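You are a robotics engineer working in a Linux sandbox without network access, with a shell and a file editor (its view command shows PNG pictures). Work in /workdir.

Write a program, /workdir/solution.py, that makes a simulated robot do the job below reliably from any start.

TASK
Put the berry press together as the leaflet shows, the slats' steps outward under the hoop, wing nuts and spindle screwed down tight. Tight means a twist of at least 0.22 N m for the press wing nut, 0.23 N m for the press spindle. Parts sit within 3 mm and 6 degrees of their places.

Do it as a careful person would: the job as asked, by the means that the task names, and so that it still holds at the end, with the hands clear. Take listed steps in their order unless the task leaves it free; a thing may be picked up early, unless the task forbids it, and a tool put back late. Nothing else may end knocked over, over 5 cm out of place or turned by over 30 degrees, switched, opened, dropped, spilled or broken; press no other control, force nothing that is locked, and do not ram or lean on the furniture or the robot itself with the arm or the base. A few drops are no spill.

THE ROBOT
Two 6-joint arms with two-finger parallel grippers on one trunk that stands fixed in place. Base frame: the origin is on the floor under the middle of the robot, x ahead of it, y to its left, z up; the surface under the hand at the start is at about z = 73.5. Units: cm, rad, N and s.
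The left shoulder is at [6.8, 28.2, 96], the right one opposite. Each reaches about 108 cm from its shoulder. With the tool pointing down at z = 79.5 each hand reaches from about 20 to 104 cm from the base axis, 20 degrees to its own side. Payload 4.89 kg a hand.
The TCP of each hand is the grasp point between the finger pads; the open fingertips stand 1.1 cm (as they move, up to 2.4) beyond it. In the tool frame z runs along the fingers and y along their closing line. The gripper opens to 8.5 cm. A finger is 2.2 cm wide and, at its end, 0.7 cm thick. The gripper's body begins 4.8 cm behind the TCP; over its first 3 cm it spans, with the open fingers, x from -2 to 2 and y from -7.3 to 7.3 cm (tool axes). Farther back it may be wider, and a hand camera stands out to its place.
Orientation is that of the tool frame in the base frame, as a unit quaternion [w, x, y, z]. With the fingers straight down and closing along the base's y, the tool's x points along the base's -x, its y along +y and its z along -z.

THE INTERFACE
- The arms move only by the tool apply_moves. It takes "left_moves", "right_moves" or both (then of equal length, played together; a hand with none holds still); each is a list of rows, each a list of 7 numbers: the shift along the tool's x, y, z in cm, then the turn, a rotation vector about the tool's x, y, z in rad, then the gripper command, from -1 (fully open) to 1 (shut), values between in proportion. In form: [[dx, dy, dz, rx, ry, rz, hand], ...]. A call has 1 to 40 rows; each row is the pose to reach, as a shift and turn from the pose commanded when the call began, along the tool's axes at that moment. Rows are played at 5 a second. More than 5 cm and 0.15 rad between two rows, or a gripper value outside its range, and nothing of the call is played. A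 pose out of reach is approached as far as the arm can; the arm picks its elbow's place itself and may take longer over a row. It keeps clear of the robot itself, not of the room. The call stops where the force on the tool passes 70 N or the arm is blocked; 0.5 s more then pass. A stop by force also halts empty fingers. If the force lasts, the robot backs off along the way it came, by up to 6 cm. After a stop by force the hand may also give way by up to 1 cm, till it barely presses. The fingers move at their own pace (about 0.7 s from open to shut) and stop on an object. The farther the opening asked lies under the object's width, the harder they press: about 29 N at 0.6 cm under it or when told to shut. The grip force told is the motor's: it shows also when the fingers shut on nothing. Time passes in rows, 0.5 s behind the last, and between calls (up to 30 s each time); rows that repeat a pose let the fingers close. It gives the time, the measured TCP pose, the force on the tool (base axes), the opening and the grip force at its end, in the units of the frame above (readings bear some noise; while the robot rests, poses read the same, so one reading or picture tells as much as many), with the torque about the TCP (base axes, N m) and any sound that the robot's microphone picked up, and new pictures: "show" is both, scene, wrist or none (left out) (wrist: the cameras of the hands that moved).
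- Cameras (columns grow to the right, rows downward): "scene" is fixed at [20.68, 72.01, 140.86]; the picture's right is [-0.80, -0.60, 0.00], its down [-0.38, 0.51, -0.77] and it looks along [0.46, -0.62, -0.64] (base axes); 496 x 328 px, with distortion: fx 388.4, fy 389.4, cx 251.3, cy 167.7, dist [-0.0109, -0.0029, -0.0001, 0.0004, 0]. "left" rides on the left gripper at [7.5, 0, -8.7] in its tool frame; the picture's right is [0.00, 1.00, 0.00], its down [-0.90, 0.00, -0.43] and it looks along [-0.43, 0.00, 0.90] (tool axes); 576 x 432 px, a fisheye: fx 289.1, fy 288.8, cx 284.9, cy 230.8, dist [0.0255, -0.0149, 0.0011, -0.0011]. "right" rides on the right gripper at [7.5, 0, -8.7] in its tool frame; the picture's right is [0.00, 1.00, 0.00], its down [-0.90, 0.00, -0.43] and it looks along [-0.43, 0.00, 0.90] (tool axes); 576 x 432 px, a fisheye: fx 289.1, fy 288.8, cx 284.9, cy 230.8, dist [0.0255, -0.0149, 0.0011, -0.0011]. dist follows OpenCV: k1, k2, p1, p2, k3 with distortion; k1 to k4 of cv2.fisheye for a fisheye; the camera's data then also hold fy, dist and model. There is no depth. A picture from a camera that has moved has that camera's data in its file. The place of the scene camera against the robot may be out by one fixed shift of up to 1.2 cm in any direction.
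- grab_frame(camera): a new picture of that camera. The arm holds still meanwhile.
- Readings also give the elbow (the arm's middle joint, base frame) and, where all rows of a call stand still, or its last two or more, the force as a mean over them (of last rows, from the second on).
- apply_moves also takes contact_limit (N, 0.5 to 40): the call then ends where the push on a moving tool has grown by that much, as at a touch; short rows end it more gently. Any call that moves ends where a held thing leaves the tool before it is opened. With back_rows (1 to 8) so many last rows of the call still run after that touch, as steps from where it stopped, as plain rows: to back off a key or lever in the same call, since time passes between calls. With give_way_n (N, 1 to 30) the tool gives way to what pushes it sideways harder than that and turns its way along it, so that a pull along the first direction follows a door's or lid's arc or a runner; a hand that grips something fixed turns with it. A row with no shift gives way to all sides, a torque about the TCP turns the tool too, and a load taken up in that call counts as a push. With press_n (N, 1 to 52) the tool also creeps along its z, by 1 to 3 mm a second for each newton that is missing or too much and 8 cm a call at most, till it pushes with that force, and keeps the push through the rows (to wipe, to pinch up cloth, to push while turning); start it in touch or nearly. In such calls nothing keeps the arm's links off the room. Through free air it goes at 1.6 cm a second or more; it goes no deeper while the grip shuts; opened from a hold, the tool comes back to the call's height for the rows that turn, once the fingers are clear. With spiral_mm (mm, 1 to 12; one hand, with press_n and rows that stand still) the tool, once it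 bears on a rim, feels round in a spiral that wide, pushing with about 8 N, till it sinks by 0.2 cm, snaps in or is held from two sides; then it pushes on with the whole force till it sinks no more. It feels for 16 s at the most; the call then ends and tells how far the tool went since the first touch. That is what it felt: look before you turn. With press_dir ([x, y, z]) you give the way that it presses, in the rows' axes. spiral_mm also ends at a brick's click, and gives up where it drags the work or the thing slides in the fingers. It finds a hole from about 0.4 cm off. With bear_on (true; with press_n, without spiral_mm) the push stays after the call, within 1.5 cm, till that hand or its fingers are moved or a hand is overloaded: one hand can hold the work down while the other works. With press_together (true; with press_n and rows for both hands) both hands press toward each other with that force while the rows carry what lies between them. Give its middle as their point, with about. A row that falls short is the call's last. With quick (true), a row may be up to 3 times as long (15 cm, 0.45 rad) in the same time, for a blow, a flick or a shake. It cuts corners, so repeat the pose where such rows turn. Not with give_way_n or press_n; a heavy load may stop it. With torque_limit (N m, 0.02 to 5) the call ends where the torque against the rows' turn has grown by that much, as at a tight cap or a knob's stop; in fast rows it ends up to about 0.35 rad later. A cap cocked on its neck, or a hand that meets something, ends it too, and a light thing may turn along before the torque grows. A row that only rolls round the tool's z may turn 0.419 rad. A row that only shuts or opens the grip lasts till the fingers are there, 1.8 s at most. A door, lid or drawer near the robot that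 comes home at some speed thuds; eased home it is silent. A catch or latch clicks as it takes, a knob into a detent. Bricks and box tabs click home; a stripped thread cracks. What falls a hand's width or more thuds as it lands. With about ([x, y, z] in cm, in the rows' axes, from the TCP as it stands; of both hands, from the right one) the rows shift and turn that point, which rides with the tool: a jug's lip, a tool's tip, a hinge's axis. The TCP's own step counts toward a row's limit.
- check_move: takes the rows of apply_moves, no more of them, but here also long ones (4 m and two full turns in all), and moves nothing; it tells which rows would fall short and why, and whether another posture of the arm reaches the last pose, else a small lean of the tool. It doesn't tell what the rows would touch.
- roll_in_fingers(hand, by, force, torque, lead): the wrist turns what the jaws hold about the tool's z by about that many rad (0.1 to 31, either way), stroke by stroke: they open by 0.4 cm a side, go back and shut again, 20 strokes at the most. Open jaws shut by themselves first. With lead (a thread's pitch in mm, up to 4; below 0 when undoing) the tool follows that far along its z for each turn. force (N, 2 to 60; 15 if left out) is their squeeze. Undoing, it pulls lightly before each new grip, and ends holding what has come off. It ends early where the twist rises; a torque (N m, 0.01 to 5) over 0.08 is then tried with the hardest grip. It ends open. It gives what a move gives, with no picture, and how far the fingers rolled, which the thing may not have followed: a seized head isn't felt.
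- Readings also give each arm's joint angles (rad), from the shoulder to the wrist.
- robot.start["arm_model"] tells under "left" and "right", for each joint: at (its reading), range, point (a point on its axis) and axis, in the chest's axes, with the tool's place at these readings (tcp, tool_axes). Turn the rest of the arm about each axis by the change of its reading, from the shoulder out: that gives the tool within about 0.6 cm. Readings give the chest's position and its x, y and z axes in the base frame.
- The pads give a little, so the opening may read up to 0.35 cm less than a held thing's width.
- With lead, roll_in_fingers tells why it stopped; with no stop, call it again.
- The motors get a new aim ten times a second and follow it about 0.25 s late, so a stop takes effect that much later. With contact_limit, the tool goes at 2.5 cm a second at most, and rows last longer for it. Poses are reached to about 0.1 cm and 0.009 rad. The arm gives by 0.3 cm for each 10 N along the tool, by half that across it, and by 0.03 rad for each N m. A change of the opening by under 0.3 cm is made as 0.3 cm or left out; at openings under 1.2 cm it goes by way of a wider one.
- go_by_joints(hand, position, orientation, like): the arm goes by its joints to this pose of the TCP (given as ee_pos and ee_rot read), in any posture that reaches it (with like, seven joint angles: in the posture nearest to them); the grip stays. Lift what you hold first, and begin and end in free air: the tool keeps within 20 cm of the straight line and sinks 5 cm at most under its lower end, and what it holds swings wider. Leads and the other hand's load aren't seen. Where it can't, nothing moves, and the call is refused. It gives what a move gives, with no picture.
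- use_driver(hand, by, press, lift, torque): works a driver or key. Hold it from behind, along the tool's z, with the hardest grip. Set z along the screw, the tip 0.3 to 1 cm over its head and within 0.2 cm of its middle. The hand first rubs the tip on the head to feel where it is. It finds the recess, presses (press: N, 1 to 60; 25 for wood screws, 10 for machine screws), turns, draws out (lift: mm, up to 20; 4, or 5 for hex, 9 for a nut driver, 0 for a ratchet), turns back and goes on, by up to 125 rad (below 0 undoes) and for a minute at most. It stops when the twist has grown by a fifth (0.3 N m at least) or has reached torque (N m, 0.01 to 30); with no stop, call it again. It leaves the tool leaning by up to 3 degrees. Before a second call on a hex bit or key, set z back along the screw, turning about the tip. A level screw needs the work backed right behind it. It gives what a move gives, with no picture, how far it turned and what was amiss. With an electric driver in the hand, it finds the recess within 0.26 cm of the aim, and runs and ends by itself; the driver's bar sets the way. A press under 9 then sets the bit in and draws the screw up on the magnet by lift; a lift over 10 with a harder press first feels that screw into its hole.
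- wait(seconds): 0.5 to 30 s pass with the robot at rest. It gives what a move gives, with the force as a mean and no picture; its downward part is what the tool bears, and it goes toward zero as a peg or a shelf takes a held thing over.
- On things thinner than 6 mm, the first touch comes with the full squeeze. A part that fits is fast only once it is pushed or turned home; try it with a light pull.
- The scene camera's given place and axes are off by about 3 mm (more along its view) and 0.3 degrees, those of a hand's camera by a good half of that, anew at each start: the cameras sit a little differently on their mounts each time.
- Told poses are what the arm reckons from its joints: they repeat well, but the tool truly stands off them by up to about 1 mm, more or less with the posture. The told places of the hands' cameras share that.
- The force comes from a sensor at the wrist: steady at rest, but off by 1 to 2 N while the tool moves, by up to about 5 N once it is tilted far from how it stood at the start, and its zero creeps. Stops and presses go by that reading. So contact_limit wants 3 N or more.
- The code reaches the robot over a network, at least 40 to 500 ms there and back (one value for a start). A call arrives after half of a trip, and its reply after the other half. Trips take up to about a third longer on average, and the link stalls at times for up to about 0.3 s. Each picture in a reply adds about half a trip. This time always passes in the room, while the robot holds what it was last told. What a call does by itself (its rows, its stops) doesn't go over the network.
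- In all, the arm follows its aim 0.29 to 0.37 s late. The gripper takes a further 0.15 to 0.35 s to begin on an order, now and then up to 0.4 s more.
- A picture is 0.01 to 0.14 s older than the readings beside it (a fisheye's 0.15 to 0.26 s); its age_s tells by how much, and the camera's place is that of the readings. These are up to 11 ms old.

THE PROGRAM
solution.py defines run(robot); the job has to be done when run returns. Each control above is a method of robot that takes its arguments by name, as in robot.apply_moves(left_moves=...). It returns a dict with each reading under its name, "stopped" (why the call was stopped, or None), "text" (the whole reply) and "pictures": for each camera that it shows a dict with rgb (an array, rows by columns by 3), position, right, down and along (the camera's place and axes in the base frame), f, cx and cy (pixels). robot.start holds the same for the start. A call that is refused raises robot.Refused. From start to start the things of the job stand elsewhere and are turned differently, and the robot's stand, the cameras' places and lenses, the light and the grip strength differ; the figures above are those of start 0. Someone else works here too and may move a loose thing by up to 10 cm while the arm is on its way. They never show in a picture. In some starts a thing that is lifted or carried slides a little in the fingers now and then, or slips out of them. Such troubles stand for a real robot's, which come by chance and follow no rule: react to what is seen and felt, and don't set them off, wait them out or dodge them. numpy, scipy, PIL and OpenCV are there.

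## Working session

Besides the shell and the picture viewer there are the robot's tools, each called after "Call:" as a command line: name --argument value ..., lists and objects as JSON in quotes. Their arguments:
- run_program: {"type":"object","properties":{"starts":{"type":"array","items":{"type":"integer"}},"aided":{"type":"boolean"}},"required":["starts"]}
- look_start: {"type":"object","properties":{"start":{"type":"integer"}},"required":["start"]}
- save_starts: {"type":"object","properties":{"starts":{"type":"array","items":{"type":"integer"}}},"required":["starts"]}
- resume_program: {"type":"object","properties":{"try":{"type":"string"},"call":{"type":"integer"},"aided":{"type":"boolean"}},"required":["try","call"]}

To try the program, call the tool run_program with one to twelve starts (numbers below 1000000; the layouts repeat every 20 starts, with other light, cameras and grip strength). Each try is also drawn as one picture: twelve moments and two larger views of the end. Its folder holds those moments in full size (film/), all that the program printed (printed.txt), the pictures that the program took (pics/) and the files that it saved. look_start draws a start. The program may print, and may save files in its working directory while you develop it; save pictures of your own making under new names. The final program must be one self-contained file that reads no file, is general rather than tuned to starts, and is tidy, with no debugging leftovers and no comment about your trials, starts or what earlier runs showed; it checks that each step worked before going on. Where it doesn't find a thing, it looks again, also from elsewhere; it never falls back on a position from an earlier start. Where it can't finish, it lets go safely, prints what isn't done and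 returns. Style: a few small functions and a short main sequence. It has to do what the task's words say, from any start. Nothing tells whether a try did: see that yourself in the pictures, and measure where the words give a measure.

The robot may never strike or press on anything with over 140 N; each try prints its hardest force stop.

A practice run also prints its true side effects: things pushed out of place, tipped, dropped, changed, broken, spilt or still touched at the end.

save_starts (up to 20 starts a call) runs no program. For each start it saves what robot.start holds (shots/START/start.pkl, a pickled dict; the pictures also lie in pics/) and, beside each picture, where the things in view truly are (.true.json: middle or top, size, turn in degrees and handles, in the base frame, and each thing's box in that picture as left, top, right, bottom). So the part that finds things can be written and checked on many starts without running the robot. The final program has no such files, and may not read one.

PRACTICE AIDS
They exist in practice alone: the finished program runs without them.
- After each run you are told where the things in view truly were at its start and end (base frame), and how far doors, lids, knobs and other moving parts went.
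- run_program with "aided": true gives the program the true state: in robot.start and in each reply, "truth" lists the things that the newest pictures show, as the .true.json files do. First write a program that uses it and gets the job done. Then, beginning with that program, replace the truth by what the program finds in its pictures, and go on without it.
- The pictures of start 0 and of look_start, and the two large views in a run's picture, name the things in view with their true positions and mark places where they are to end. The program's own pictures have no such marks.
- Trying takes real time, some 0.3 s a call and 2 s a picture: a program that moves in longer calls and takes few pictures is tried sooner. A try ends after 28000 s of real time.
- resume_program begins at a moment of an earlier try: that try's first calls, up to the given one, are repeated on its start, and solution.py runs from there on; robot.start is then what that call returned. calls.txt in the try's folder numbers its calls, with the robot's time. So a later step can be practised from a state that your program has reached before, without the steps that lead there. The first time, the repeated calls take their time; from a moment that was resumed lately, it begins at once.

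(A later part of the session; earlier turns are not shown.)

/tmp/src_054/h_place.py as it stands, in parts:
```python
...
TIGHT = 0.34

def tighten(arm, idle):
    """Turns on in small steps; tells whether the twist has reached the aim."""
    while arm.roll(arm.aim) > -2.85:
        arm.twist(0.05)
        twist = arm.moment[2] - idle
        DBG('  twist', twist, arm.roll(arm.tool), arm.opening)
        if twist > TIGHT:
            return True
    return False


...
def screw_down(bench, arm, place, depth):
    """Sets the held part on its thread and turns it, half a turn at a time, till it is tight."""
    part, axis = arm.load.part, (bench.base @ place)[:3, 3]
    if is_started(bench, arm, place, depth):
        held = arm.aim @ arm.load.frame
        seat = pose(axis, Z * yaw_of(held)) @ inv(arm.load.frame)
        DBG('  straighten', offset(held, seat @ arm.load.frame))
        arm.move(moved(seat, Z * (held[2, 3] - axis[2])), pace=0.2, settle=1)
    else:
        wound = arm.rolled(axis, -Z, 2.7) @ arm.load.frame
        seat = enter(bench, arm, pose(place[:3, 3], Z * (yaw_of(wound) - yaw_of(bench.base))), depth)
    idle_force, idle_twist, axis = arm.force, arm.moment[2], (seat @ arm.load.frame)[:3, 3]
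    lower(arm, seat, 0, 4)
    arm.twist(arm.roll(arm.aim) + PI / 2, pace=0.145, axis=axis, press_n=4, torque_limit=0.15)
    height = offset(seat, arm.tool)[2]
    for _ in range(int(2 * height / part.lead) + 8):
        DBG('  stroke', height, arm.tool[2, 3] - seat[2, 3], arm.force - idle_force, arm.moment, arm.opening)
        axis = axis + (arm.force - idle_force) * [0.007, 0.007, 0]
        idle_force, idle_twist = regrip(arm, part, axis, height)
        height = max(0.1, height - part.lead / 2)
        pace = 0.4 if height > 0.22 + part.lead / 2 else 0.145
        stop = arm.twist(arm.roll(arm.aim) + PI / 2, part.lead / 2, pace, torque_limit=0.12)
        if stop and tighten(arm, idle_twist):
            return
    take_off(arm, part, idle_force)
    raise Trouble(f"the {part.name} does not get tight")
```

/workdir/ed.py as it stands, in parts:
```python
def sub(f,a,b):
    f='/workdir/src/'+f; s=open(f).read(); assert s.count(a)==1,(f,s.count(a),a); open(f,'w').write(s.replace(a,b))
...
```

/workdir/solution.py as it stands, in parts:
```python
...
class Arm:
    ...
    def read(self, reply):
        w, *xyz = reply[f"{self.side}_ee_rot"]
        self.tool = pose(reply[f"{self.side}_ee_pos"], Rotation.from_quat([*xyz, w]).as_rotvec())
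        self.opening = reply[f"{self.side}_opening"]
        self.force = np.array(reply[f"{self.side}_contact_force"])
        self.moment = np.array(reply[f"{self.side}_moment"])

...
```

```bash
cd /workdir && cat src/c_vision.py src/d_find.py
```

```text
# ---------------------------------------------------------------- seeing

GRAIN = 7.0


class View:
    """A picture of a hand camera, with the camera's pose and the hand that blocks part of it."""

    def __init__(self, picture, tool, opening, mount):
        self.rgb = cv2.GaussianBlur(picture["rgb"].astype(np.float32), (0, 0), 0.6)
        self.focal = np.array([picture["f"], picture["fy"]])
        self.centre = np.array([picture["cx"], picture["cy"]])
        self.dist = np.r_[1, picture["dist"]][::-1]
        self.told = pose(picture["position"])
        axes = np.array([picture["right"], picture["down"], picture["along"]]).T
        self.told[:3, :3] = Rotation.from_matrix(axes).as_matrix()
        self.tool, self.hand, self.mount = tool, hand_shape(opening), mount
        self.earlier, self.gain, self.glare = None, 1.0, max(1, np.median(self.rgb.max(-1)) / 135)

    def since(self, earlier):
        """This view, set against an earlier one from the same place."""
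        view = copy.copy(self)
        view.earlier, view.gain = earlier, np.median((self.rgb + 1) / (earlier.rgb + 1), (0, 1))
        return view

    @property
    def camera(self):
        return self.told @ pose(self.mount[:3], self.mount[3:])

    def pixels(self, points):
        local = put(inv(self.camera), points)
        angle = np.arctan2(norm(local[..., :2]), local[..., 2])
        radius = angle * np.polyval(self.dist, np.minimum(angle, 1.4) ** 2)
        return unit(local[..., :2]) * radius[..., None] * self.focal + self.centre

    def colours(self, pixels):
        pixels = np.ascontiguousarray(pixels, np.float32)
        flat = cv2.remap(self.rgb, pixels.reshape(len(pixels), -1, 2), None, cv2.INTER_LINEAR)
        return flat.reshape(*pixels.shape[:-1], 3)

    def novelty(self, points):
        """From 0 to 1, how surely each point looks different than in the earlier view; without one, 1."""
        if self.earlier is None:
            return np.ones(points.shape[:-1], np.float32)
        now, then = (view.colours(view.pixels(points)) for view in (self, self.earlier))
        return np.clip(norm(now - self.gain * then) / (1.5 * GRAIN) - 1, 0, 1)

    def paints(self, points):
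        """From 0 to 1, how surely each point is new and red, new and yellow, and new and black."""
        red, green, blue = rgb = np.moveaxis(self.colours(self.pixels(points)), -1, 0)
        return self.novelty(points) * np.clip([6 * (red - green - 1.6 * (green - blue)) / (red + 15),
                                               6 * (green - blue) / (green + 15) + np.maximum(red - 200, 0) / 40,
                                               (95 - rgb.max(0) / self.glare) / 45], 0, 1)

    def shows(self, points, blockers=()):
        pixels = self.pixels(points)
        seen = np.all((pixels > 4) & (pixels < np.array(self.rgb.shape[1::-1]) - 5), 1)
        seen &= norm((pixels - self.centre) / self.focal) < 1.04
        for shape, frame in [(self.hand, self.tool), *blockers]:
            seen[seen] = ~shape.hides(frame, self.camera[:3, 3], points[seen])
        return seen

    def match(self, shape, frame, reach, blockers=()):
        """For each visible edge sample: its place, its normal in the picture, and the distance
        (pixels) and the weight of the likeliest edge along that normal."""
        points, directions = shape.edges(frame, self.camera[:3, 3])
        seen = self.shows(points, blockers)
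        points, directions = points[seen], directions[seen]
        if not len(points):
            return points, np.zeros((0, 2)), np.zeros(0), np.zeros(0)
        pixels = self.pixels(points)
        along = unit(self.pixels(points + 0.01 * directions) - pixels)
        normals = along[:, ::-1] * [1, -1]
        steps = np.arange(-reach - 1.5, reach + 1.6, 0.5)
        line = pixels[:, None] + steps[:, None] * normals[:, None]
        profile = sum(self.colours(line + k * along[:, None]) for k in (-1.2, 0, 1.2)) / 3
        slope = norm(profile[:, 3:] - profile[:, :-3]) / 1.5
        steps = (steps[3:] + steps[:-3])[1:-1] / 2
        before, here, after = slope[:, :-2], slope[:, 1:-1], slope[:, 2:]
        peaks = np.where((here >= before) & (here > after), here, 0)
        best = np.arange(len(points)), np.argmax(peaks * np.exp(-(steps / reach) ** 2), 1)
        bend = np.minimum(before[best] - 2 * here[best] + after[best], -1e-6)
        shift = np.clip(0.25 * (before[best] - after[best]) / bend, -0.25, 0.25)
        trust = peaks[best] ** 2 / (peaks[best] ** 2 + GRAIN ** 2)
        return points, normals, steps[best[1]] + shift, trust * norm(directions) / norm(directions).mean()


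def edge_equations(view, shape, frame, pivot, reach, blockers=()):
    """How the edges' misses change as the body moves about the pivot, and as the camera moves."""
    points, normals, misses, weights = view.match(shape, frame, reach, blockers)
    pixels, columns = view.pixels(points), []
    rates = np.stack([np.sum((view.pixels(points + 0.01 * axis) - pixels) * normals, 1) / 0.01
                      for axis in (X, Y, Z)], 1)
    for axes, sign in ((pivot, 1), (view.camera, -1)):
        columns += [sign * rates @ axes[:3, :3], sign * np.cross(points - axes[:3, 3], rates) @ axes[:3, :3]]
    return np.hstack(columns), misses, weights


def stacked(equations):
    return [np.concatenate(column) for column in zip(*equations)]


def robust_step(equations, state, slack, reach):
    """A least-squares step that ignores stray edges; also gives the share of edges that agree."""
    rows, misses, weights = stacked(equations)
    rows, step, stiffness = rows[:, :len(state)], np.zeros(len(state)), np.diag(4 / np.square(slack))
    for scale in (reach, reach / 2, reach / 3, reach / 4):
        weighted = rows.T * weights / (1 + ((misses - rows @ step) / scale) ** 2) ** 2
        step = np.linalg.solve(weighted @ rows + stiffness, weighted @ misses - stiffness @ state)
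    agreeing = weights * np.exp(-((misses - rows @ step) / 1.2) ** 2)
    return state + step, agreeing.sum() / (len(agreeing) + 5)


def fit(shape, guess, views, slack, blockers=(), pivot=None, retries=0):
    """Moves a model from the guess onto its edges in the views; gives the pose and a score.
    slack tells how far it may be shifted along, and turned about, each axis of the pivot.
    Retries start anew from poses round the best one so far."""
    if pivot is None:
        pivot = pose(put(guess, shape.heart))

    def placed(state):
        return pivot @ pose(state[:3], state[3:]) @ inv(pivot) @ guess

    def settle(state):
        for reach in (6, 4, 3, 2, 2):
            equations = [edge_equations(view, shape, placed(state), pivot @ pose(state[:3]), reach, blockers)
                         for view in views]
            state, score = robust_step(equations, state, slack, reach)
        return state, score

    state, score = settle(np.zeros(6))
    hops = [hop for hop, room in zip(np.diag([0.45] * 3 + [0.14] * 3), slack) if room > hop.sum() / 2]
    for _ in range(retries if hops else 0):
        other, better = max((settle(state + sign * hop) for hop in hops for sign in (1, -1)), key=lambda s: s[1])
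        if better < score + 0.02:
            break
        state, score = other, better
    return placed(state), score


PAD = ring(0.47, 16) + np.sign(ring(1, 16)) * [0.65, 1.4] + [0, tip_reach(8.5) - 1.87]
PADS = Shape(*[Prism(PAD, 4.25, 4.95, turn @ UPRIGHT, 0.1) for turn in around(2)])


def fit_mount(views, guess):
    """Finds how the camera sits on the hand, from views of the base and of the open finger pads. The base
    alone does not tell the camera's height, so that is searched for. Gives the base's pose and a score."""
    def apply(state):
        views[0].mount[:] = state[6:]
        return guess @ pose(state[:3], state[3:6])

    def pads_share(state):
        apply(state)
        rows, misses, weights = stacked(edge_equations(view, PADS, view.tool, view.tool, 2) for view in views)
        return np.average(weights * np.exp(-misses ** 2), weights=rows[:, 2] ** 2)

    state, upward = np.zeros(12), np.r_[Z, 0 * Z, views[0].told[2, :3], 0 * Z]
    for reach in (10, 8, 6, 4, 3, 2, 2):
        if reach == 3:
            state = max((state + rise * upward for rise in np.arange(-1.6, 1.6, 0.08)), key=pads_share)
        frame = apply(state)
        equations = [edge_equations(view, BASE.shape, frame, frame, reach) for view in views]
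        for view in views if reach <= 3 else ():
            rows, misses, weights = edge_equations(view, PADS, view.tool, view.tool, reach)
            equations.append((rows * np.repeat([0, 1], 6), misses, weights / 4))
        state, score = robust_step(equations, state, [2, 2, 2, 1e-4, 1e-4, 0.3] + [0.5] * 3 + [0.005] * 3, reach)
    return apply(state), min(score, pads_share(state) + 0.2)


CELL = 0.2
LEVEL, ASLANT = [1, 1, 0.03, 0.005, 0.005, 0.3], [1, 1, 0.6, 0.15, 0.15, 0.3]


def top_map(view, corner, size, z):
    """The view laid out on a level plane: paints, edge directions (as doubled angles), visibility."""
    x, y = np.mgrid[:size[0], :size[1]] * CELL
    points = np.stack([x + corner[0], y + corner[1], np.full(size, z)], -1)
    rgb = view.colours(view.pixels(points))
    coarse = points[::4, ::4]
    seen = view.shows(coarse.reshape(-1, 3)).reshape(coarse.shape[:2]).astype(np.float32)
    dx, dy = np.gradient(rgb, axis=(0, 1))
    lines = np.stack([(dy * dy - dx * dx).sum(-1), -2 * (dx * dy).sum(-1)], -1)
    lines = cv2.GaussianBlur(lines / (norm(lines)[..., None] + 14 ** 2), (0, 0), 0.7)
    return view.paints(points), lines.astype(np.float32), cv2.resize(seen, size[::-1])


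def gathered(image, points, weights):
    """At each cell, the weighted mean of the image over a pattern of points round that cell."""
    cells = np.round(points[:, :2] / CELL).astype(int)
    half = np.abs(cells).max(0)
    kernel = np.zeros(2 * half + 1, np.float32)
    np.add.at(kernel, tuple((cells + half).T), weights)
    return cv2.filter2D(image, -1, kernel, borderType=cv2.BORDER_CONSTANT)


def is_apart(part, frame, others):
    """Whether the part could lie there without being inside one of the other bodies."""
    return (gap_to(others, put(frame, [part.shape.heart])) > 0.3
            and gap_to(others, put(frame, part.shape.points[::9])) > -0.6)


def likeness(part, rest, views, corner, size):
    """At each cell, how well the resting part's outline from above and its colours show, and at what turn."""
    points, directions = part.shape.edges(rest, np.array([0.01, 0.02, 500]))
    spots = put(rest, [spot for spot, _ in part.spots])
    heights = np.r_[points[:, 2], spots[:, 2]]
    layers = np.round((heights - heights.max()) / 0.9)
    lines, paints = {}, {}
    for layer in set(layers):
        maps = [top_map(view, corner, size, corner[2] + heights[layers == layer].mean()) for view in views]
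        cover = np.maximum(sum(seen for *_, seen in maps), 1)
        lines[layer] = sum(found * (seen / cover)[..., None] for _, found, seen in maps)
        paints[layer] = sum(found * seen / cover for found, _, seen in maps)
    best, best_yaw = np.zeros(size, np.float32), np.zeros(size)
    turns = part.turns if lean_of(rest) < 0.1 else 1
    for yaw in np.arange(0, 2 * PI / turns, min(0.26, 1.0 / norm(points[:, :2]).max())):
        turn, outline, paint = pose(turn=Z * yaw), 0, 0
        doubled = (put(turn, directions) @ [1, 1j, 0]) ** 2 / norm(directions) / norm(directions).sum()
        for layer in set(layers[:len(points)]):
            chosen = layers[:len(points)] == layer
            for k, weights in enumerate((doubled.real, doubled.imag)):
                outline += gathered(lines[layer][..., k], put(turn, points[chosen]), weights[chosen])
        for spot, layer, (_, colour) in zip(put(turn, spots), layers[len(points):], part.spots):
            paint += np.roll(paints[layer][colour], -np.round(spot[:2] / CELL).astype(int), (0, 1))
        score = outline * (paint / len(spots)) ** 2
        best_yaw[score > best] = yaw
        best = np.maximum(best, score)
    return best, best_yaw


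def likely_poses(part, rest, area, others):
    """Where in the area the resting part shows best."""
    views, middle, extent = area
    corner, size = middle - [*extent, 0], tuple(int(2 * e / CELL) for e in extent)
    best, best_yaw = likeness(part, rest, views, corner, size)
    peaks = np.argwhere((best == cv2.dilate(best, np.ones((5, 5)))) & (best > 0.03))
    frames = [pose(corner + [*(peak * CELL), 0], Z * best_yaw[tuple(peak)]) @ rest
              for peak in peaks[np.argsort(-best[tuple(peaks.T)])[:150]]]
    return [frame for frame in frames if is_apart(part, frame, others)]


def colour_share(part, frame, views, blockers=()):
    """The share of the part's visible spots that have their colour, and are new."""
    spots, shares = put(frame, [spot for spot, _ in part.spots]), []
    for view in views:
        found = zip(part.spots, view.paints(spots).T, view.shows(spots, blockers))
        shares += [paint[colour] for (_, colour), paint, seen in found if seen]
    return np.mean(shares) if shares else 0.0


def weakest_share(part, frame, views, blockers):
    """The share of the part's edges that show, in the direction where that is least."""
    shown, whole = np.zeros((2, 2)), 2 * np.eye(2)
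    for view in views:
        rows, misses, weights = edge_equations(view, part.shape, frame, np.eye(4), 2, blockers)
        normals = unit(rows[:, :2])
        shown += normals.T * weights * np.exp(-(misses / 1.2) ** 2) @ normals
        whole += normals.T @ normals
    return np.linalg.eigvals(np.linalg.solve(whole, shown)).real.min()


def ranked(fits):
    return sorted(fits, key=lambda entry: -entry[1])


def likeliest(fits):
    return ranked(fits)[0]


def locate(part, guess, views, blockers=(), retries=0):
    """The part's pose near a guess, and a score from its edges and colours. What stands on its foot is
    taken to stand level unless it clearly leans. A slat is tried each way round."""
    stands = lean_of(guess) < 0.03 and part not in (HOOP, BEAM, SPINDLE)
    slack = LEVEL if stands else ASLANT
    frame, score = fit(part.shape, guess, views, slack, blockers, retries=retries)
    if stands and retries:
        leaning, better = fit(part.shape, frame, views, ASLANT, blockers, retries=retries)
        if better > score + 0.12 and lean_of(leaning) > 0.08:
            frame, score, slack = leaning, better, ASLANT
    if part is SLAT:
        turns = around(8 if retries and lean_of(frame) > 1 else 2)
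        fits = ranked(fit(part.shape, end @ turn, views, slack, blockers)
                      for end in part.either_end(frame) for turn in turns)
        frame, score = likeliest(fits + [fit(part.shape, first, views, slack, blockers, retries=1)
                                         for first, _ in fits[:4] if retries])
    score = min(score, weakest_share(part, frame, views, blockers) + 0.15)
    return frame, score * colour_share(part, frame, views, blockers)


def detect(part, rests, area, count=1, others=()):
    """Places clear of the other bodies where the part shows in one of these resting poses, as (pose, score),
    the best first. The area is given by its views, its middle and its half sides."""
    views, kept, heart = area[0], [], part.shape.heart
    guesses = [guess for rest in rests for guess in likely_poses(part, rest, area, others)[:1 + 4 * count]]
    for frame, score in ranked(locate(part, guess, views, others) for guess in guesses):
        if score > 0.2 and len(kept) <= count and all(norm(put(frame, heart) - put(k, heart)) > 2.2 for k, _ in kept):
            frame, score = locate(part, frame, views, others, retries=3)
            kept.append((frame, score * is_apart(part, frame, others)))
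    return ranked(kept)
```

```bash
cd /workdir && cat src/e_arm.py src/f_bench.py src/debug.py
```

```text
# ---------------------------------------------------------------- the arms

OPEN = 8.5
DOWN = pose(turn=Y * PI)
FULL_STRETCH, FULL_ROLL = 80.8, 2.95


class Arm:
    """One arm with its gripper and camera. aim is the pose last commanded, tool the one measured."""

    def __init__(self, robot, side):
        self.robot, self.side = robot, side
        model = robot.start["arm_model"][side]
        points = np.array(model["point"])
        self.shoulder = points[0] + robot.start["chest position"]
        self.sidestep = (model["tcp"] - points[0]) @ model["axis"][1]
        self.mount, self.width, self.load = np.zeros(6), OPEN, None
        self.read(robot.start)
        self.aim = self.tool

    def read(self, reply):
        w, *xyz = reply[f"{self.side}_ee_rot"]
        self.tool = pose(reply[f"{self.side}_ee_pos"], Rotation.from_quat([*xyz, w]).as_rotvec())
        self.opening = reply[f"{self.side}_opening"]
        self.force = np.array(reply[f"{self.side}_contact_force"])
        self.moment = np.array(reply[f"{self.side}_moment"])

    def posture(self, position, axis):
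        """The axis of the wrist's middle joint, and how far the arm is stretched."""
        wrist = position - 24.2 * axis - self.shoulder
        heading = np.arctan2(wrist[1], wrist[0]) - np.arcsin(np.clip(self.sidestep / norm(wrist[:2]), -1, 1))
        across = np.array([-np.sin(heading), np.cos(heading), 0])
        ahead = unit(np.cross(axis, across))
        return ahead, norm(wrist - 10 * ahead - self.sidestep * across)

    def strain(self, tool):
        """0 for an easy pose, rising toward the arm's limits, infinite beyond them."""
        stretch = self.posture(tool[:3, 3], tool[:3, 2])[1]
        sideways = abs(np.cross(Z, unit((tool[:3, 3] - self.shoulder) * [1, 1, 0])) @ tool[:3, 2])
        across = abs(put(tool, -Z * 24.2)[1] - self.shoulder[1])
        roll = abs(self.roll(tool))
        if not 22 < stretch < FULL_STRETCH or roll > FULL_ROLL or sideways > 0.8 or across > 76:
            return np.inf
        return max(0, stretch - 78.5) * 0.5 + max(0, roll - 2.4) * 2 + 0.05 * roll

    def roll(self, tool):
        """The last joint's angle at this pose."""
        ahead = self.posture(tool[:3, 3], tool[:3, 2])[0]
        return np.arctan2(-tool[:3, 1] @ ahead, -tool[:3, 0] @ ahead)

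    def rolled(self, position, axis, roll):
        """The tool's pose with this place and direction, and the last joint at this angle."""
        ahead, tool = self.posture(position, axis)[0], pose(position)
        tool[:3, :3] = np.array([-ahead, np.cross(ahead, axis), axis]).T
        return tool @ pose(turn=-Z * roll)

    def line(self, start, end, pace=4.5):
        """Poses along a straight line, near enough for rows; the last joint stays within its range."""
        a, b = (np.r_[tool[:3, 3], tool[:3, 2], self.roll(tool)] for tool in (start, end))
        count = 1
        while True:
            path = [self.rolled(v[:3], unit(v[3:6]), v[6]) for v in np.linspace(a, b, count + 1)]
            steps = np.array([offset(*pair) for pair in zip(path, path[1:])])
            excess = max(norm(steps[:, :3]).max() / pace, norm(steps[:, 3:]).max() / 0.145)
            if excess <= 1:
                return path[1:]
            count = int(count * excess) + 1

    def play(self, path, **limits):
        """Moves along the poses; gives why the move was stopped, or None."""
        for first in range(0, len(path), 40):
            piece, hand = path[first:first + 40], 1 - 2 * self.width / OPEN
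            rows = [[*map(float, offset(np.eye(4), inv(self.aim) @ tool)), float(hand)] for tool in piece]
            reply = self.robot.apply_moves(**{f"{self.side}_moves": rows}, **limits)
            self.read(reply)
            stop, creeps = reply["stopped"], "press_n" in limits
            if not stop and "out of reach" in reply["text"] and norm(offset(self.tool, piece[-1])) > 0.5:
                stop = "fell short of its goal"
            self.aim = self.tool if stop or creeps else piece[-1]
            if self.load and self.opening < 0.3:
                name, self.load = self.load.part.name, None
                raise Trouble(f"the {name} slipped out of the fingers")
            if stop:
                return stop
        return None

    def move(self, *goals, pace=4.5, settle=0, **limits):
        """Goes to each goal in turn, in straight lines."""
        path = [self.aim]
        for goal in goals:
            path += self.line(path[-1], goal, pace) + [goal]
        return self.play(path[1:-1] + path[-1:] * settle, **limits)

    def trim(self):
        """Takes over the measured place where the hand, at rest in free air, stands off its aim."""
        if norm(offset(self.aim, self.tool)[:3]) > 0.15:
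            self.play([self.aim] * 3)
        lag = offset(self.aim, self.tool)[:3]
        if norm(lag) > 0.15:
            self.aim = moved(self.aim, lag)

    def twist(self, angle, sink=0.0, pace=0.4, axis=None, **limits):
        """Turns the hand clockwise about an upright axis, which is its own if none is given."""
        pivot = pose(self.aim[:3, 3] if axis is None else axis)
        return self.play([pivot @ pose(-Z * sink * share, -Z * angle * share) @ inv(pivot) @ self.aim
                          for share in np.linspace(0, 1, int(abs(angle) / pace) + 2)[1:]], **limits)

    def grip(self, width):
        if abs(width - self.width) > 0.05:
            self.width = float(np.clip(width, 0, OPEN))
            self.play([self.aim] * 3)

    def look(self):
        picture = self.robot.grab_frame(camera=self.side)["pictures"][self.side]
        return View(picture, self.tool, self.opening, self.mount)


# ---------------------------------------------------------------- the bench

SURE = 0.4
WRIST = Shape(Prism(ring(4, 12), -26, -8, gap=1), Prism(rect(5.5, 11, -2.5, 2.5), -12.5, -7.8, gap=0.7),
              Prism(rect(-6, -3, -2.5, 2.5), -12.7, -7.6, gap=0.7))
FINGERTIPS = np.c_[rect(-1.1, 1.1, -5, 5), np.full(4, 2.45)]
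MAT_MIDDLE, MAT_HALF = np.array([[-4.5, 0], [16.5, 44]])


class Thing:
    """A part with its pose (on the bench, or in the tool frame while it is held) and its close views."""

    def __init__(self, part, frame):
        self.part, self.frame, self.views = part, frame, []


class Bench:
    """Both arms and all that is known: the base's pose (mat is its first one), the pose on the base of
    each step's part once it is fitted, the loose things, their stands, and where a pick has failed."""

    def __init__(self, robot):
        self.arms = [Arm(robot, "left"), Arm(robot, "right")]
        self.base, self.mat, self.fitted, self.vain_searches = None, None, {}, 0
        self.loose, self.stands, self.first_areas, self.begun = [], [], [], set()
        self.false_finds, self.failed_grips = [], []

    def open_steps(self):
        return [step for step in range(len(STEPS)) if step not in self.fitted]

    def press(self):
        return [(BASE.shape, self.base)] + [(STEPS[step][0].shape, self.base @ place)
                                            for step, place in self.fitted.items()]

    def bodies(self, but=None):
        return self.press() + [(thing.part.shape, thing.frame) for thing in self.loose if thing is not but]

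    def floor_under(self, points):
        """The height of the mat, or of the table beside it, under each point."""
        return self.mat[2, 3] - 0.9 * np.any(abs(put(inv(self.mat), points)[:, :2] - MAT_MIDDLE) > MAT_HALF + 0.3, 1)

    def raised(self, tool, load=None):
        """The pose, lifted if need be till the hand and its load pass over everything."""
        ceiling = max(put(frame, shape.points)[:, 2].max() for shape, frame in self.press()) + 1.2
        points = [FINGERTIPS, WRIST.points] + ([put(load.frame, load.part.shape.points)] if load else [])
        return moved(tool, Z * max(0, ceiling - put(tool, np.vstack(points))[:, 2].min()))

    def clearance(self, tool, opening, bodies):
        """The least gap between the hand and the bodies, here and on the way down to here."""
        gaps = [9.0]
        near = [body for body in bodies + self.stands if body[0].distance(body[1], put(tool, [[0, 0, -6]]))[0] < 16]
        for shape in (hand_shape(opening), WRIST) if near else ():
            others = np.vstack([put(frame, other.points[::2]) for other, frame in near])
            gaps.append(gap_to(near, put(tool, shape.points[::3])))
            gaps += [shape.distance(moved(tool, Z * rise), others).min() for rise in (0, 3, 6)]
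        return min(gaps)

    def pose_cost(self, arm, tool, opening, load, bodies):
        """How awkward it is to bring the hand down to this pose; infinite where it can't be done."""
        cost = max(arm.strain(tool), arm.strain(self.raised(tool, load)))
        wrist = put(tool, -Z * 24.2) - 10 * arm.posture(tool[:3, 3], tool[:3, 2])[0]
        if cost == np.inf or min(wrist[2] - 8, put(tool, WRIST.points)[:, 2].min()) < self.base[2, 3] + 1:
            return np.inf
        gap = self.clearance(tool, opening, bodies)
        return cost + 3 * lean_of(tool @ DOWN) ** 2 + 4 * max(0, 0.8 - gap) + 100 * max(0, 0.1 - gap)

    def travel(self, arm, goal):
        """Takes the hand up, across and down to the goal, with the other arm out of the way."""
        for other in self.arms:
            if other is not arm:
                self.park(other)
        self.cross(arm, goal)

    def park(self, arm):
        rest = pose(arm.shoulder * [1, 1.4, 1] + [35, 0, 10]) @ DOWN
        if norm(offset(arm.aim, rest)) > 1:
            self.cross(arm, rest)

    def cross(self, arm, goal):
        up, over = self.raised(arm.aim, arm.load), self.raised(goal, arm.load)
        level = [self.raised(tool, arm.load) for tool in arm.line(up, over, 4)]
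        stop = arm.play(arm.line(arm.aim, up) + [up] + level + [over] + arm.line(over, goal, 3) + [goal])
        if stop:
            raise Trouble(f"the {arm.side} arm {stop}")
        arm.trim()

    def look_from(self, arm, point, roll=0.0):
        """A view with the open hand over the point, or as near to it as the arm reaches."""
        while arm.posture(point, -Z)[1] > 78:
            point = point + unit((arm.shoulder - point) * [1, 1, 0])
        arm.width = OPEN
        self.travel(arm, arm.rolled(point, -Z, roll))
        return arm.look()

    def nearer_arm(self, point):
        return min(self.arms, key=lambda arm: norm(point - arm.shoulder))

    def find_base(self):
        """Finds the base from where the hands are, else from other places high over the table."""
        middle = np.array([66, 0, 74.4])
        for shift in (None, 0, -12, 12):
            for arm in self.arms if shift is not None else ():
                arm.move(at_height(arm.aim, 110), pose([58 + shift, 0.45 * arm.shoulder[1], 110]) @ DOWN, settle=1)
            found = detect(BASE, BASE.rests, ([arm.look() for arm in self.arms], middle, (28, 32)))
            DBG('find base', [round(float(s), 2) for _, s in found])
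            if found and found[0][1] > 0.42:
                self.base = pose(found[0][0][:3, 3], Z * wrap(yaw_of(found[0][0]), PI))
                return
        raise Trouble("the base was not found")

    def calibrate(self, arm):
        """Measures the camera's mount, and the base with it, from views at four turns of the wrist."""
        for height in (22, 25, 28):
            views = [self.look_from(arm, put(self.base, Z * height), roll) for roll in (-2.3, -0.75, 0.75, 2.3)]
            arm.mount[:] = 0
            frame, score = fit_mount(views, locate(BASE, self.base, views, retries=2)[0])
            DBG('calibrated', arm.side, arm.mount, frame, score)
            if score > 0.5:
                self.base = pose(frame[:3, 3], Z * yaw_of(frame))
                return
        raise Trouble(f"the {arm.side} camera could not be calibrated")

    def find_leaflet(self, views):
        """The pose of the leaflet, which stands behind the mat."""
        guesses = [self.mat @ pose([x, y, -0.9], Z * yaw)
                   for x in np.arange(14.5, 19) for y in range(-6, 8, 2) for yaw in np.linspace(-0.1, 0.1, 5)]
        return likeliest(fit(LEAFLET, guess, views, LEVEL, self.press(), guess) for guess in guesses)[0]

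    def view_press(self):
        """Looks down on the press from three sides, and measures the base there; gives that area."""
        arm = self.nearer_arm(self.mat[:3, 3])
        views = [self.look_from(arm, put(self.mat, Z * 25), roll) for roll in (-2.1, 0, 2.1)]
        if not self.refresh_base(views, arm):
            self.find_base()
            self.refresh_base(views, arm)
        return views, self.mat[:3, 3], (20, 20)

    def view_mat(self):
        """Looks over both halves of the mat, after each vain search from other places; gives the two areas."""
        shift = put(pose(turn=Z * 2.4 * self.vain_searches), X * 3 * self.vain_searches)
        return [([self.look_from(arm, put(self.mat, shift + [x, side * y, 25]), side * roll)
                  for x, y, roll in ((-9, 20, 0), (-2, 28, 2.6), (6, 37, 0))],
                 put(self.mat, [-4.5, side * 28, 0]), (30, 38)) for arm, side in zip(self.arms, (1, -1))]

    def changes(self, area, index=0):
        """The views of the press's area (or of a half of the mat), set against those from the start."""
        return [view.since(first) for view, first in zip(area[0], self.first_areas[index][0])]

    def perched(self, part, views):
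        """Fits of the part as it would stand on the way down into an open place."""
        slips = [pose(turn=Z * yaw) for yaw in np.arange(0, PI, 0.3 if part.lead else PI)]
        slips += [pose(put(turn, X * 0.7), put(turn, Y * 0.1)) for turn in around(8) if part is HOOP]
        guesses = [[self.base @ moved(place, Z * height) @ slip for slip in slips for height in np.arange(0, depth, 0.7)]
                   for other, place, depth in (STEPS[step] for step in self.open_steps()) if other is part]
        firsts = [likeliest(fit(part.shape, guess, views, ASLANT, self.press()) for guess in group) for group in guesses]
        return [locate(part, frame, views, self.press(), retries=3) for frame, _ in firsts]

    def strays(self, part, areas):
        """Fits of the part where it has come to lie since the start: on the press, the mat or the table."""
        found = self.perched(part, self.changes(areas[0]))
        for index, levels in enumerate(((0, 2.6, 4) + (14.5,) * (part in (NUT, SPINDLE)), (0, -0.9), (0, -0.9))):
            views, (_, middle, extent) = self.changes(areas[index], index), areas[index]
            for level in levels:
                found += detect(part, [*part.rests, *part.falls], (views, middle + Z * level, extent), 1, self.bodies())
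        return found

    def adopt(self, part, found, count, least):
        """Notes the best fits as loose things, minding where picks have failed; gives how many are still missing."""
        for frame, score in ranked((frame, score - 0.07 * sum(norm(put(frame, part.shape.heart) - miss) < 2
                                                              for miss in self.false_finds)) for frame, score in found):
            if count and score > least and is_apart(part, frame, self.bodies()[len(self.press()):]):
                DBG('   at', part.name, inv(self.base) @ frame, score) if least == SURE else None
                self.loose.append(Thing(part, frame))
                count -= 1
        return count

    def survey(self, areas):
        """Finds the parts that are still to be fitted, the large ones first."""
        wanted = [STEPS[step][0] for step in self.open_steps()] + [CUP]
        self.loose = []
        for part in filter(wanted.count, (BEAM, HOOP, PLUNGER, PILLAR, SPINDLE, NUT, SLAT, CUP)):
            count, extent = wanted.count(part), np.add((16, 28), 3 * self.vain_searches)
            found = [entry for views, middle, _ in areas[1:]
                     for entry in detect(part, part.rests, (views, middle, extent), count, self.bodies())]
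            DBG('survey', part.name, sorted([round(float(s), 2) for _, s in found])[::-1][:count + 2])
            count = self.adopt(part, found, count, 0.55)
            if count and part is not CUP and areas is not self.first_areas:
                found += self.strays(part, areas)
                DBG('strays', part.name, sorted([round(float(s), 2) for _, s in found])[::-1][:wanted.count(part) + 5])
            self.adopt(part, found, count, SURE)
        for thing in self.loose:
            if lean_of(thing.frame) > 0.08 and areas is not self.first_areas:
                thing.views += min(areas, key=lambda area: norm(area[1] - thing.frame[:3, 3]))[0]
        self.vain_searches = 0 if any(thing.part is wanted[0] for thing in self.loose) else self.vain_searches + 1

    def refresh_base(self, views, arm):
        """Measures the base anew in views from close by; tells whether it shows there.
        A hand with the spindle hides most of it, so the beam stands in for it then."""
        others = self.bodies() + ([(arm.load.part.shape, arm.tool @ arm.load.frame)] if arm.load else [])
        mark, rise = (BEAM, 0.4) if arm.load and arm.load.part is SPINDLE else (BASE, 0.001)
        shape, guess = others.pop([shape for shape, _ in others].index(mark.shape))
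        for retries in (0, 6):
            frame, score = fit(shape, guess, views, [0.5, 0.5, rise, 1e-4, 1e-4, 0.05], others, retries=retries)
            DBG('  base', offset(guess, frame), score)
            if score > 0.4:
                self.base = at_height(frame @ inv(guess) @ self.base, self.base[2, 3])
                return True
        return False



import pickle, time, traceback
np.set_printoptions(precision=2, suppress=True, linewidth=220)
_LOG, _VIEWS, _STATES, _N = [], [], {}, {'calls': 0, 't': 0, 'truth': None, 'bench': None}
def _fmt(x):
    if isinstance(x, np.ndarray) and x.shape == (4, 4):
        return f"{x[:3,3].round(2)}r{np.degrees(Rotation.from_matrix(x[:3,:3]).as_euler('ZYX')).round(1)}"
    if isinstance(x, np.ndarray) and x.shape == (6,): return f"{x[:3].round(2)}d{np.degrees(x[3:]).round(1)}"
    if isinstance(x, (float, np.floating)): return f"{x:.2f}"
    return str(x)
def DBG(*a):
    line = f"c{_N['calls']} v{len(_VIEWS)-1} " + ' '.join(' '.join(map(_fmt, a)).split()).replace('[ ', '[').replace(' ]', ']')
    open('log.txt', 'a').write(line + '\n')
def _state(b):
    names = {v: k for k, v in globals().items() if isinstance(v, Part)}
    return dict(base=b.base.tolist(), mat=None if b.mat is None else b.mat.tolist(), fitted={k: f.tolist() for k, f in b.fitted.items()},
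                stands=[('SLAT' if s is STANDS[SLAT] else 'LEAFLET' if s is LEAFLET else 'PILLAR', f.tolist()) for s, f in b.stands], loose=[(names[t.part], t.frame.tolist()) for t in b.loose],
                arms=[dict(mount=a.mount.tolist(), width=a.width, aim=a.aim.tolist(), load=a.load and (names[a.load.part], a.load.frame.tolist())) for a in b.arms])
def _restore(b, s):
    b.base = np.array(s['base']); b.mat = np.array(s.get('mat') or s['base'])
    b.fitted = {k: np.array(f) for k, f in (s['fitted'].items() if isinstance(s['fitted'], dict) else enumerate(f for _, f in s['fitted']))}
    b.stands = [(STANDS.get(globals()[n], LEAFLET), np.array(f)) for n, f in s.get('stands', [])]
    b.loose = [Thing(globals()[n], np.array(f)) for n, f in s['loose']]
    for a, d in zip(b.arms, s['arms']):
        a.mount[:] = d['mount']; a.width = d['width']; a.aim = np.array(d['aim'])
        a.load = d['load'] and Thing(globals()[d['load'][0]], np.array(d['load'][1]))
class _Spy:
    def __init__(s, robot): s._r = robot; s.start = robot.start; s.Refused = robot.Refused
    def __getattr__(s, name):
        def call(**kw):
            b = _N['bench']
            if b is not None and getattr(b, 'base', None) is not None: _STATES[_N['calls']] = _state(b)
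            r = getattr(s._r, name)(**kw)
            _N['calls'] += 1
            if r.get('truth'): _N['truth'] = r['truth']
            if name != 'grab_frame':
                extra = [l for l in r['text'].splitlines() if not l.startswith(('t:', 'left_', 'right_', 'chest', 'left joints', 'right joints')) and 'changed by as much as was asked' not in l]
                if extra: DBG('TEXT', extra)
                side = 'left' if 'left_moves' in kw or kw.get('hand') == 'left' else 'right'
                open('calls_log.txt', 'a').write(f"c{_N['calls']} t{r.get('t')} {name} {side} n{len(kw.get(side+'_moves', []))} { {k: v for k, v in kw.items() if 'moves' not in k} } p{r.get(side+'_ee_pos')} q{r.get(side+'_joint angles', [0])[-1]} f{r.get(side+'_contact_force')} m{r.get(side+'_moment')} o{r.get(side+'_opening')} g{r.get(side+'_finger_force')} {(r.get('stopped') or '')[:70]}\n")
            return r
        return call
_look = Arm.look
def _look2(self):
    v = _look(self)
    _VIEWS.append(dict(side=self.side, told=v.told, tool=v.tool, opening=self.opening, mount=self.mount, call=_N['calls'], truth=_N['truth']))
    return v
Arm.look = _look2
_init = Bench.__init__
def _init2(self, robot): _N['bench'] = self; _init(self, robot)
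Bench.__init__ = _init2
_main = run
def run(robot):
    t = time.time(); c = time.process_time()
    try: _main(_Spy(robot))
    except Exception: DBG('CRASH', traceback.format_exc()); raise
    finally:
        DBG('END real', time.time() - t, 'cpu', time.process_time() - c)
        if _N['bench'] is not None and getattr(_N['bench'], 'base', None) is not None: _STATES[_N['calls']] = _state(_N['bench'])
        pickle.dump(dict(views=_VIEWS, states=_STATES), open('dbg.pkl', 'wb'))
```

```bash
cd /workdir && python3 - <<'E'
exec(open('/workdir/ed.py').read())
sub('h_place.py','def tighten(arm, idle):','def tighten(arm, part, idle):')
sub('h_place.py','''        if twist > TIGHT:
''','''        if twist > TIGHT:
            print(f"The {part.name} is tight at {twist:.2f} N m.")
''')
sub('h_place.py','tighten(arm, idle_twist)','tighten(arm, part, idle_twist)')
E
python3 build.py final; python3 -m pyflakes solution.py 2>&1 | head; grep -n "DBG\|open(\|truth\|pickle" solution.py; awk 'length>125' solution.py | wc -l; grep -n "#" solution.py
python3 - <<'E'
import re,ast
s=open('/workdir/solution.py').read()
t=ast.parse(s)
names=set()
for n in ast.walk(t):
    if isinstance(n,(ast.FunctionDef,ast.ClassDef)): names.add(n.name)
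    if isinstance(n,ast.Name) and isinstance(n.ctx,ast.Store): names.add(n.id)
    if isinstance(n,ast.Attribute) and isinstance(n.ctx,ast.Store): names.add(n.attr)
print([n for n in names if len(re.findall(r'\b'+n+r'\b',s))<2])
for f in ast.walk(t):
    if isinstance(f,ast.FunctionDef):
        st={n.id for n in ast.walk(f) if isinstance(n,ast.Name) and isinstance(n.ctx,ast.Store)}|{a.arg for a in f.args.args}
        ld={n.id for n in ast.walk(f) if isinstance(n,ast.Name) and isinstance(n.ctx,ast.Load)}
        if st-ld-{'_','self'}: print(f.name,st-ld)
E
```

```text
1471 lines
python3.13: No module named pyflakes
1
21:# ---------------------------------------------------------------- poses
75:# ---------------------------------------------------------------- solid models
178:# ---------------------------------------------------------------- the kit
306:# What the slats and the pillars stand in at first, and the leaflet on its stand.
310:# The leaflet's steps: the part, its place on the base, and how far it is let down into that.
321:# ---------------------------------------------------------------- seeing
622:# ---------------------------------------------------------------- the arms
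739:# ---------------------------------------------------------------- the bench
942:# ---------------------------------------------------------------- picking
1073:# ---------------------------------------------------------------- placing
1202:# ---------------------------------------------------------------- screwing
1268:# ---------------------------------------------------------------- the job
['run']
```

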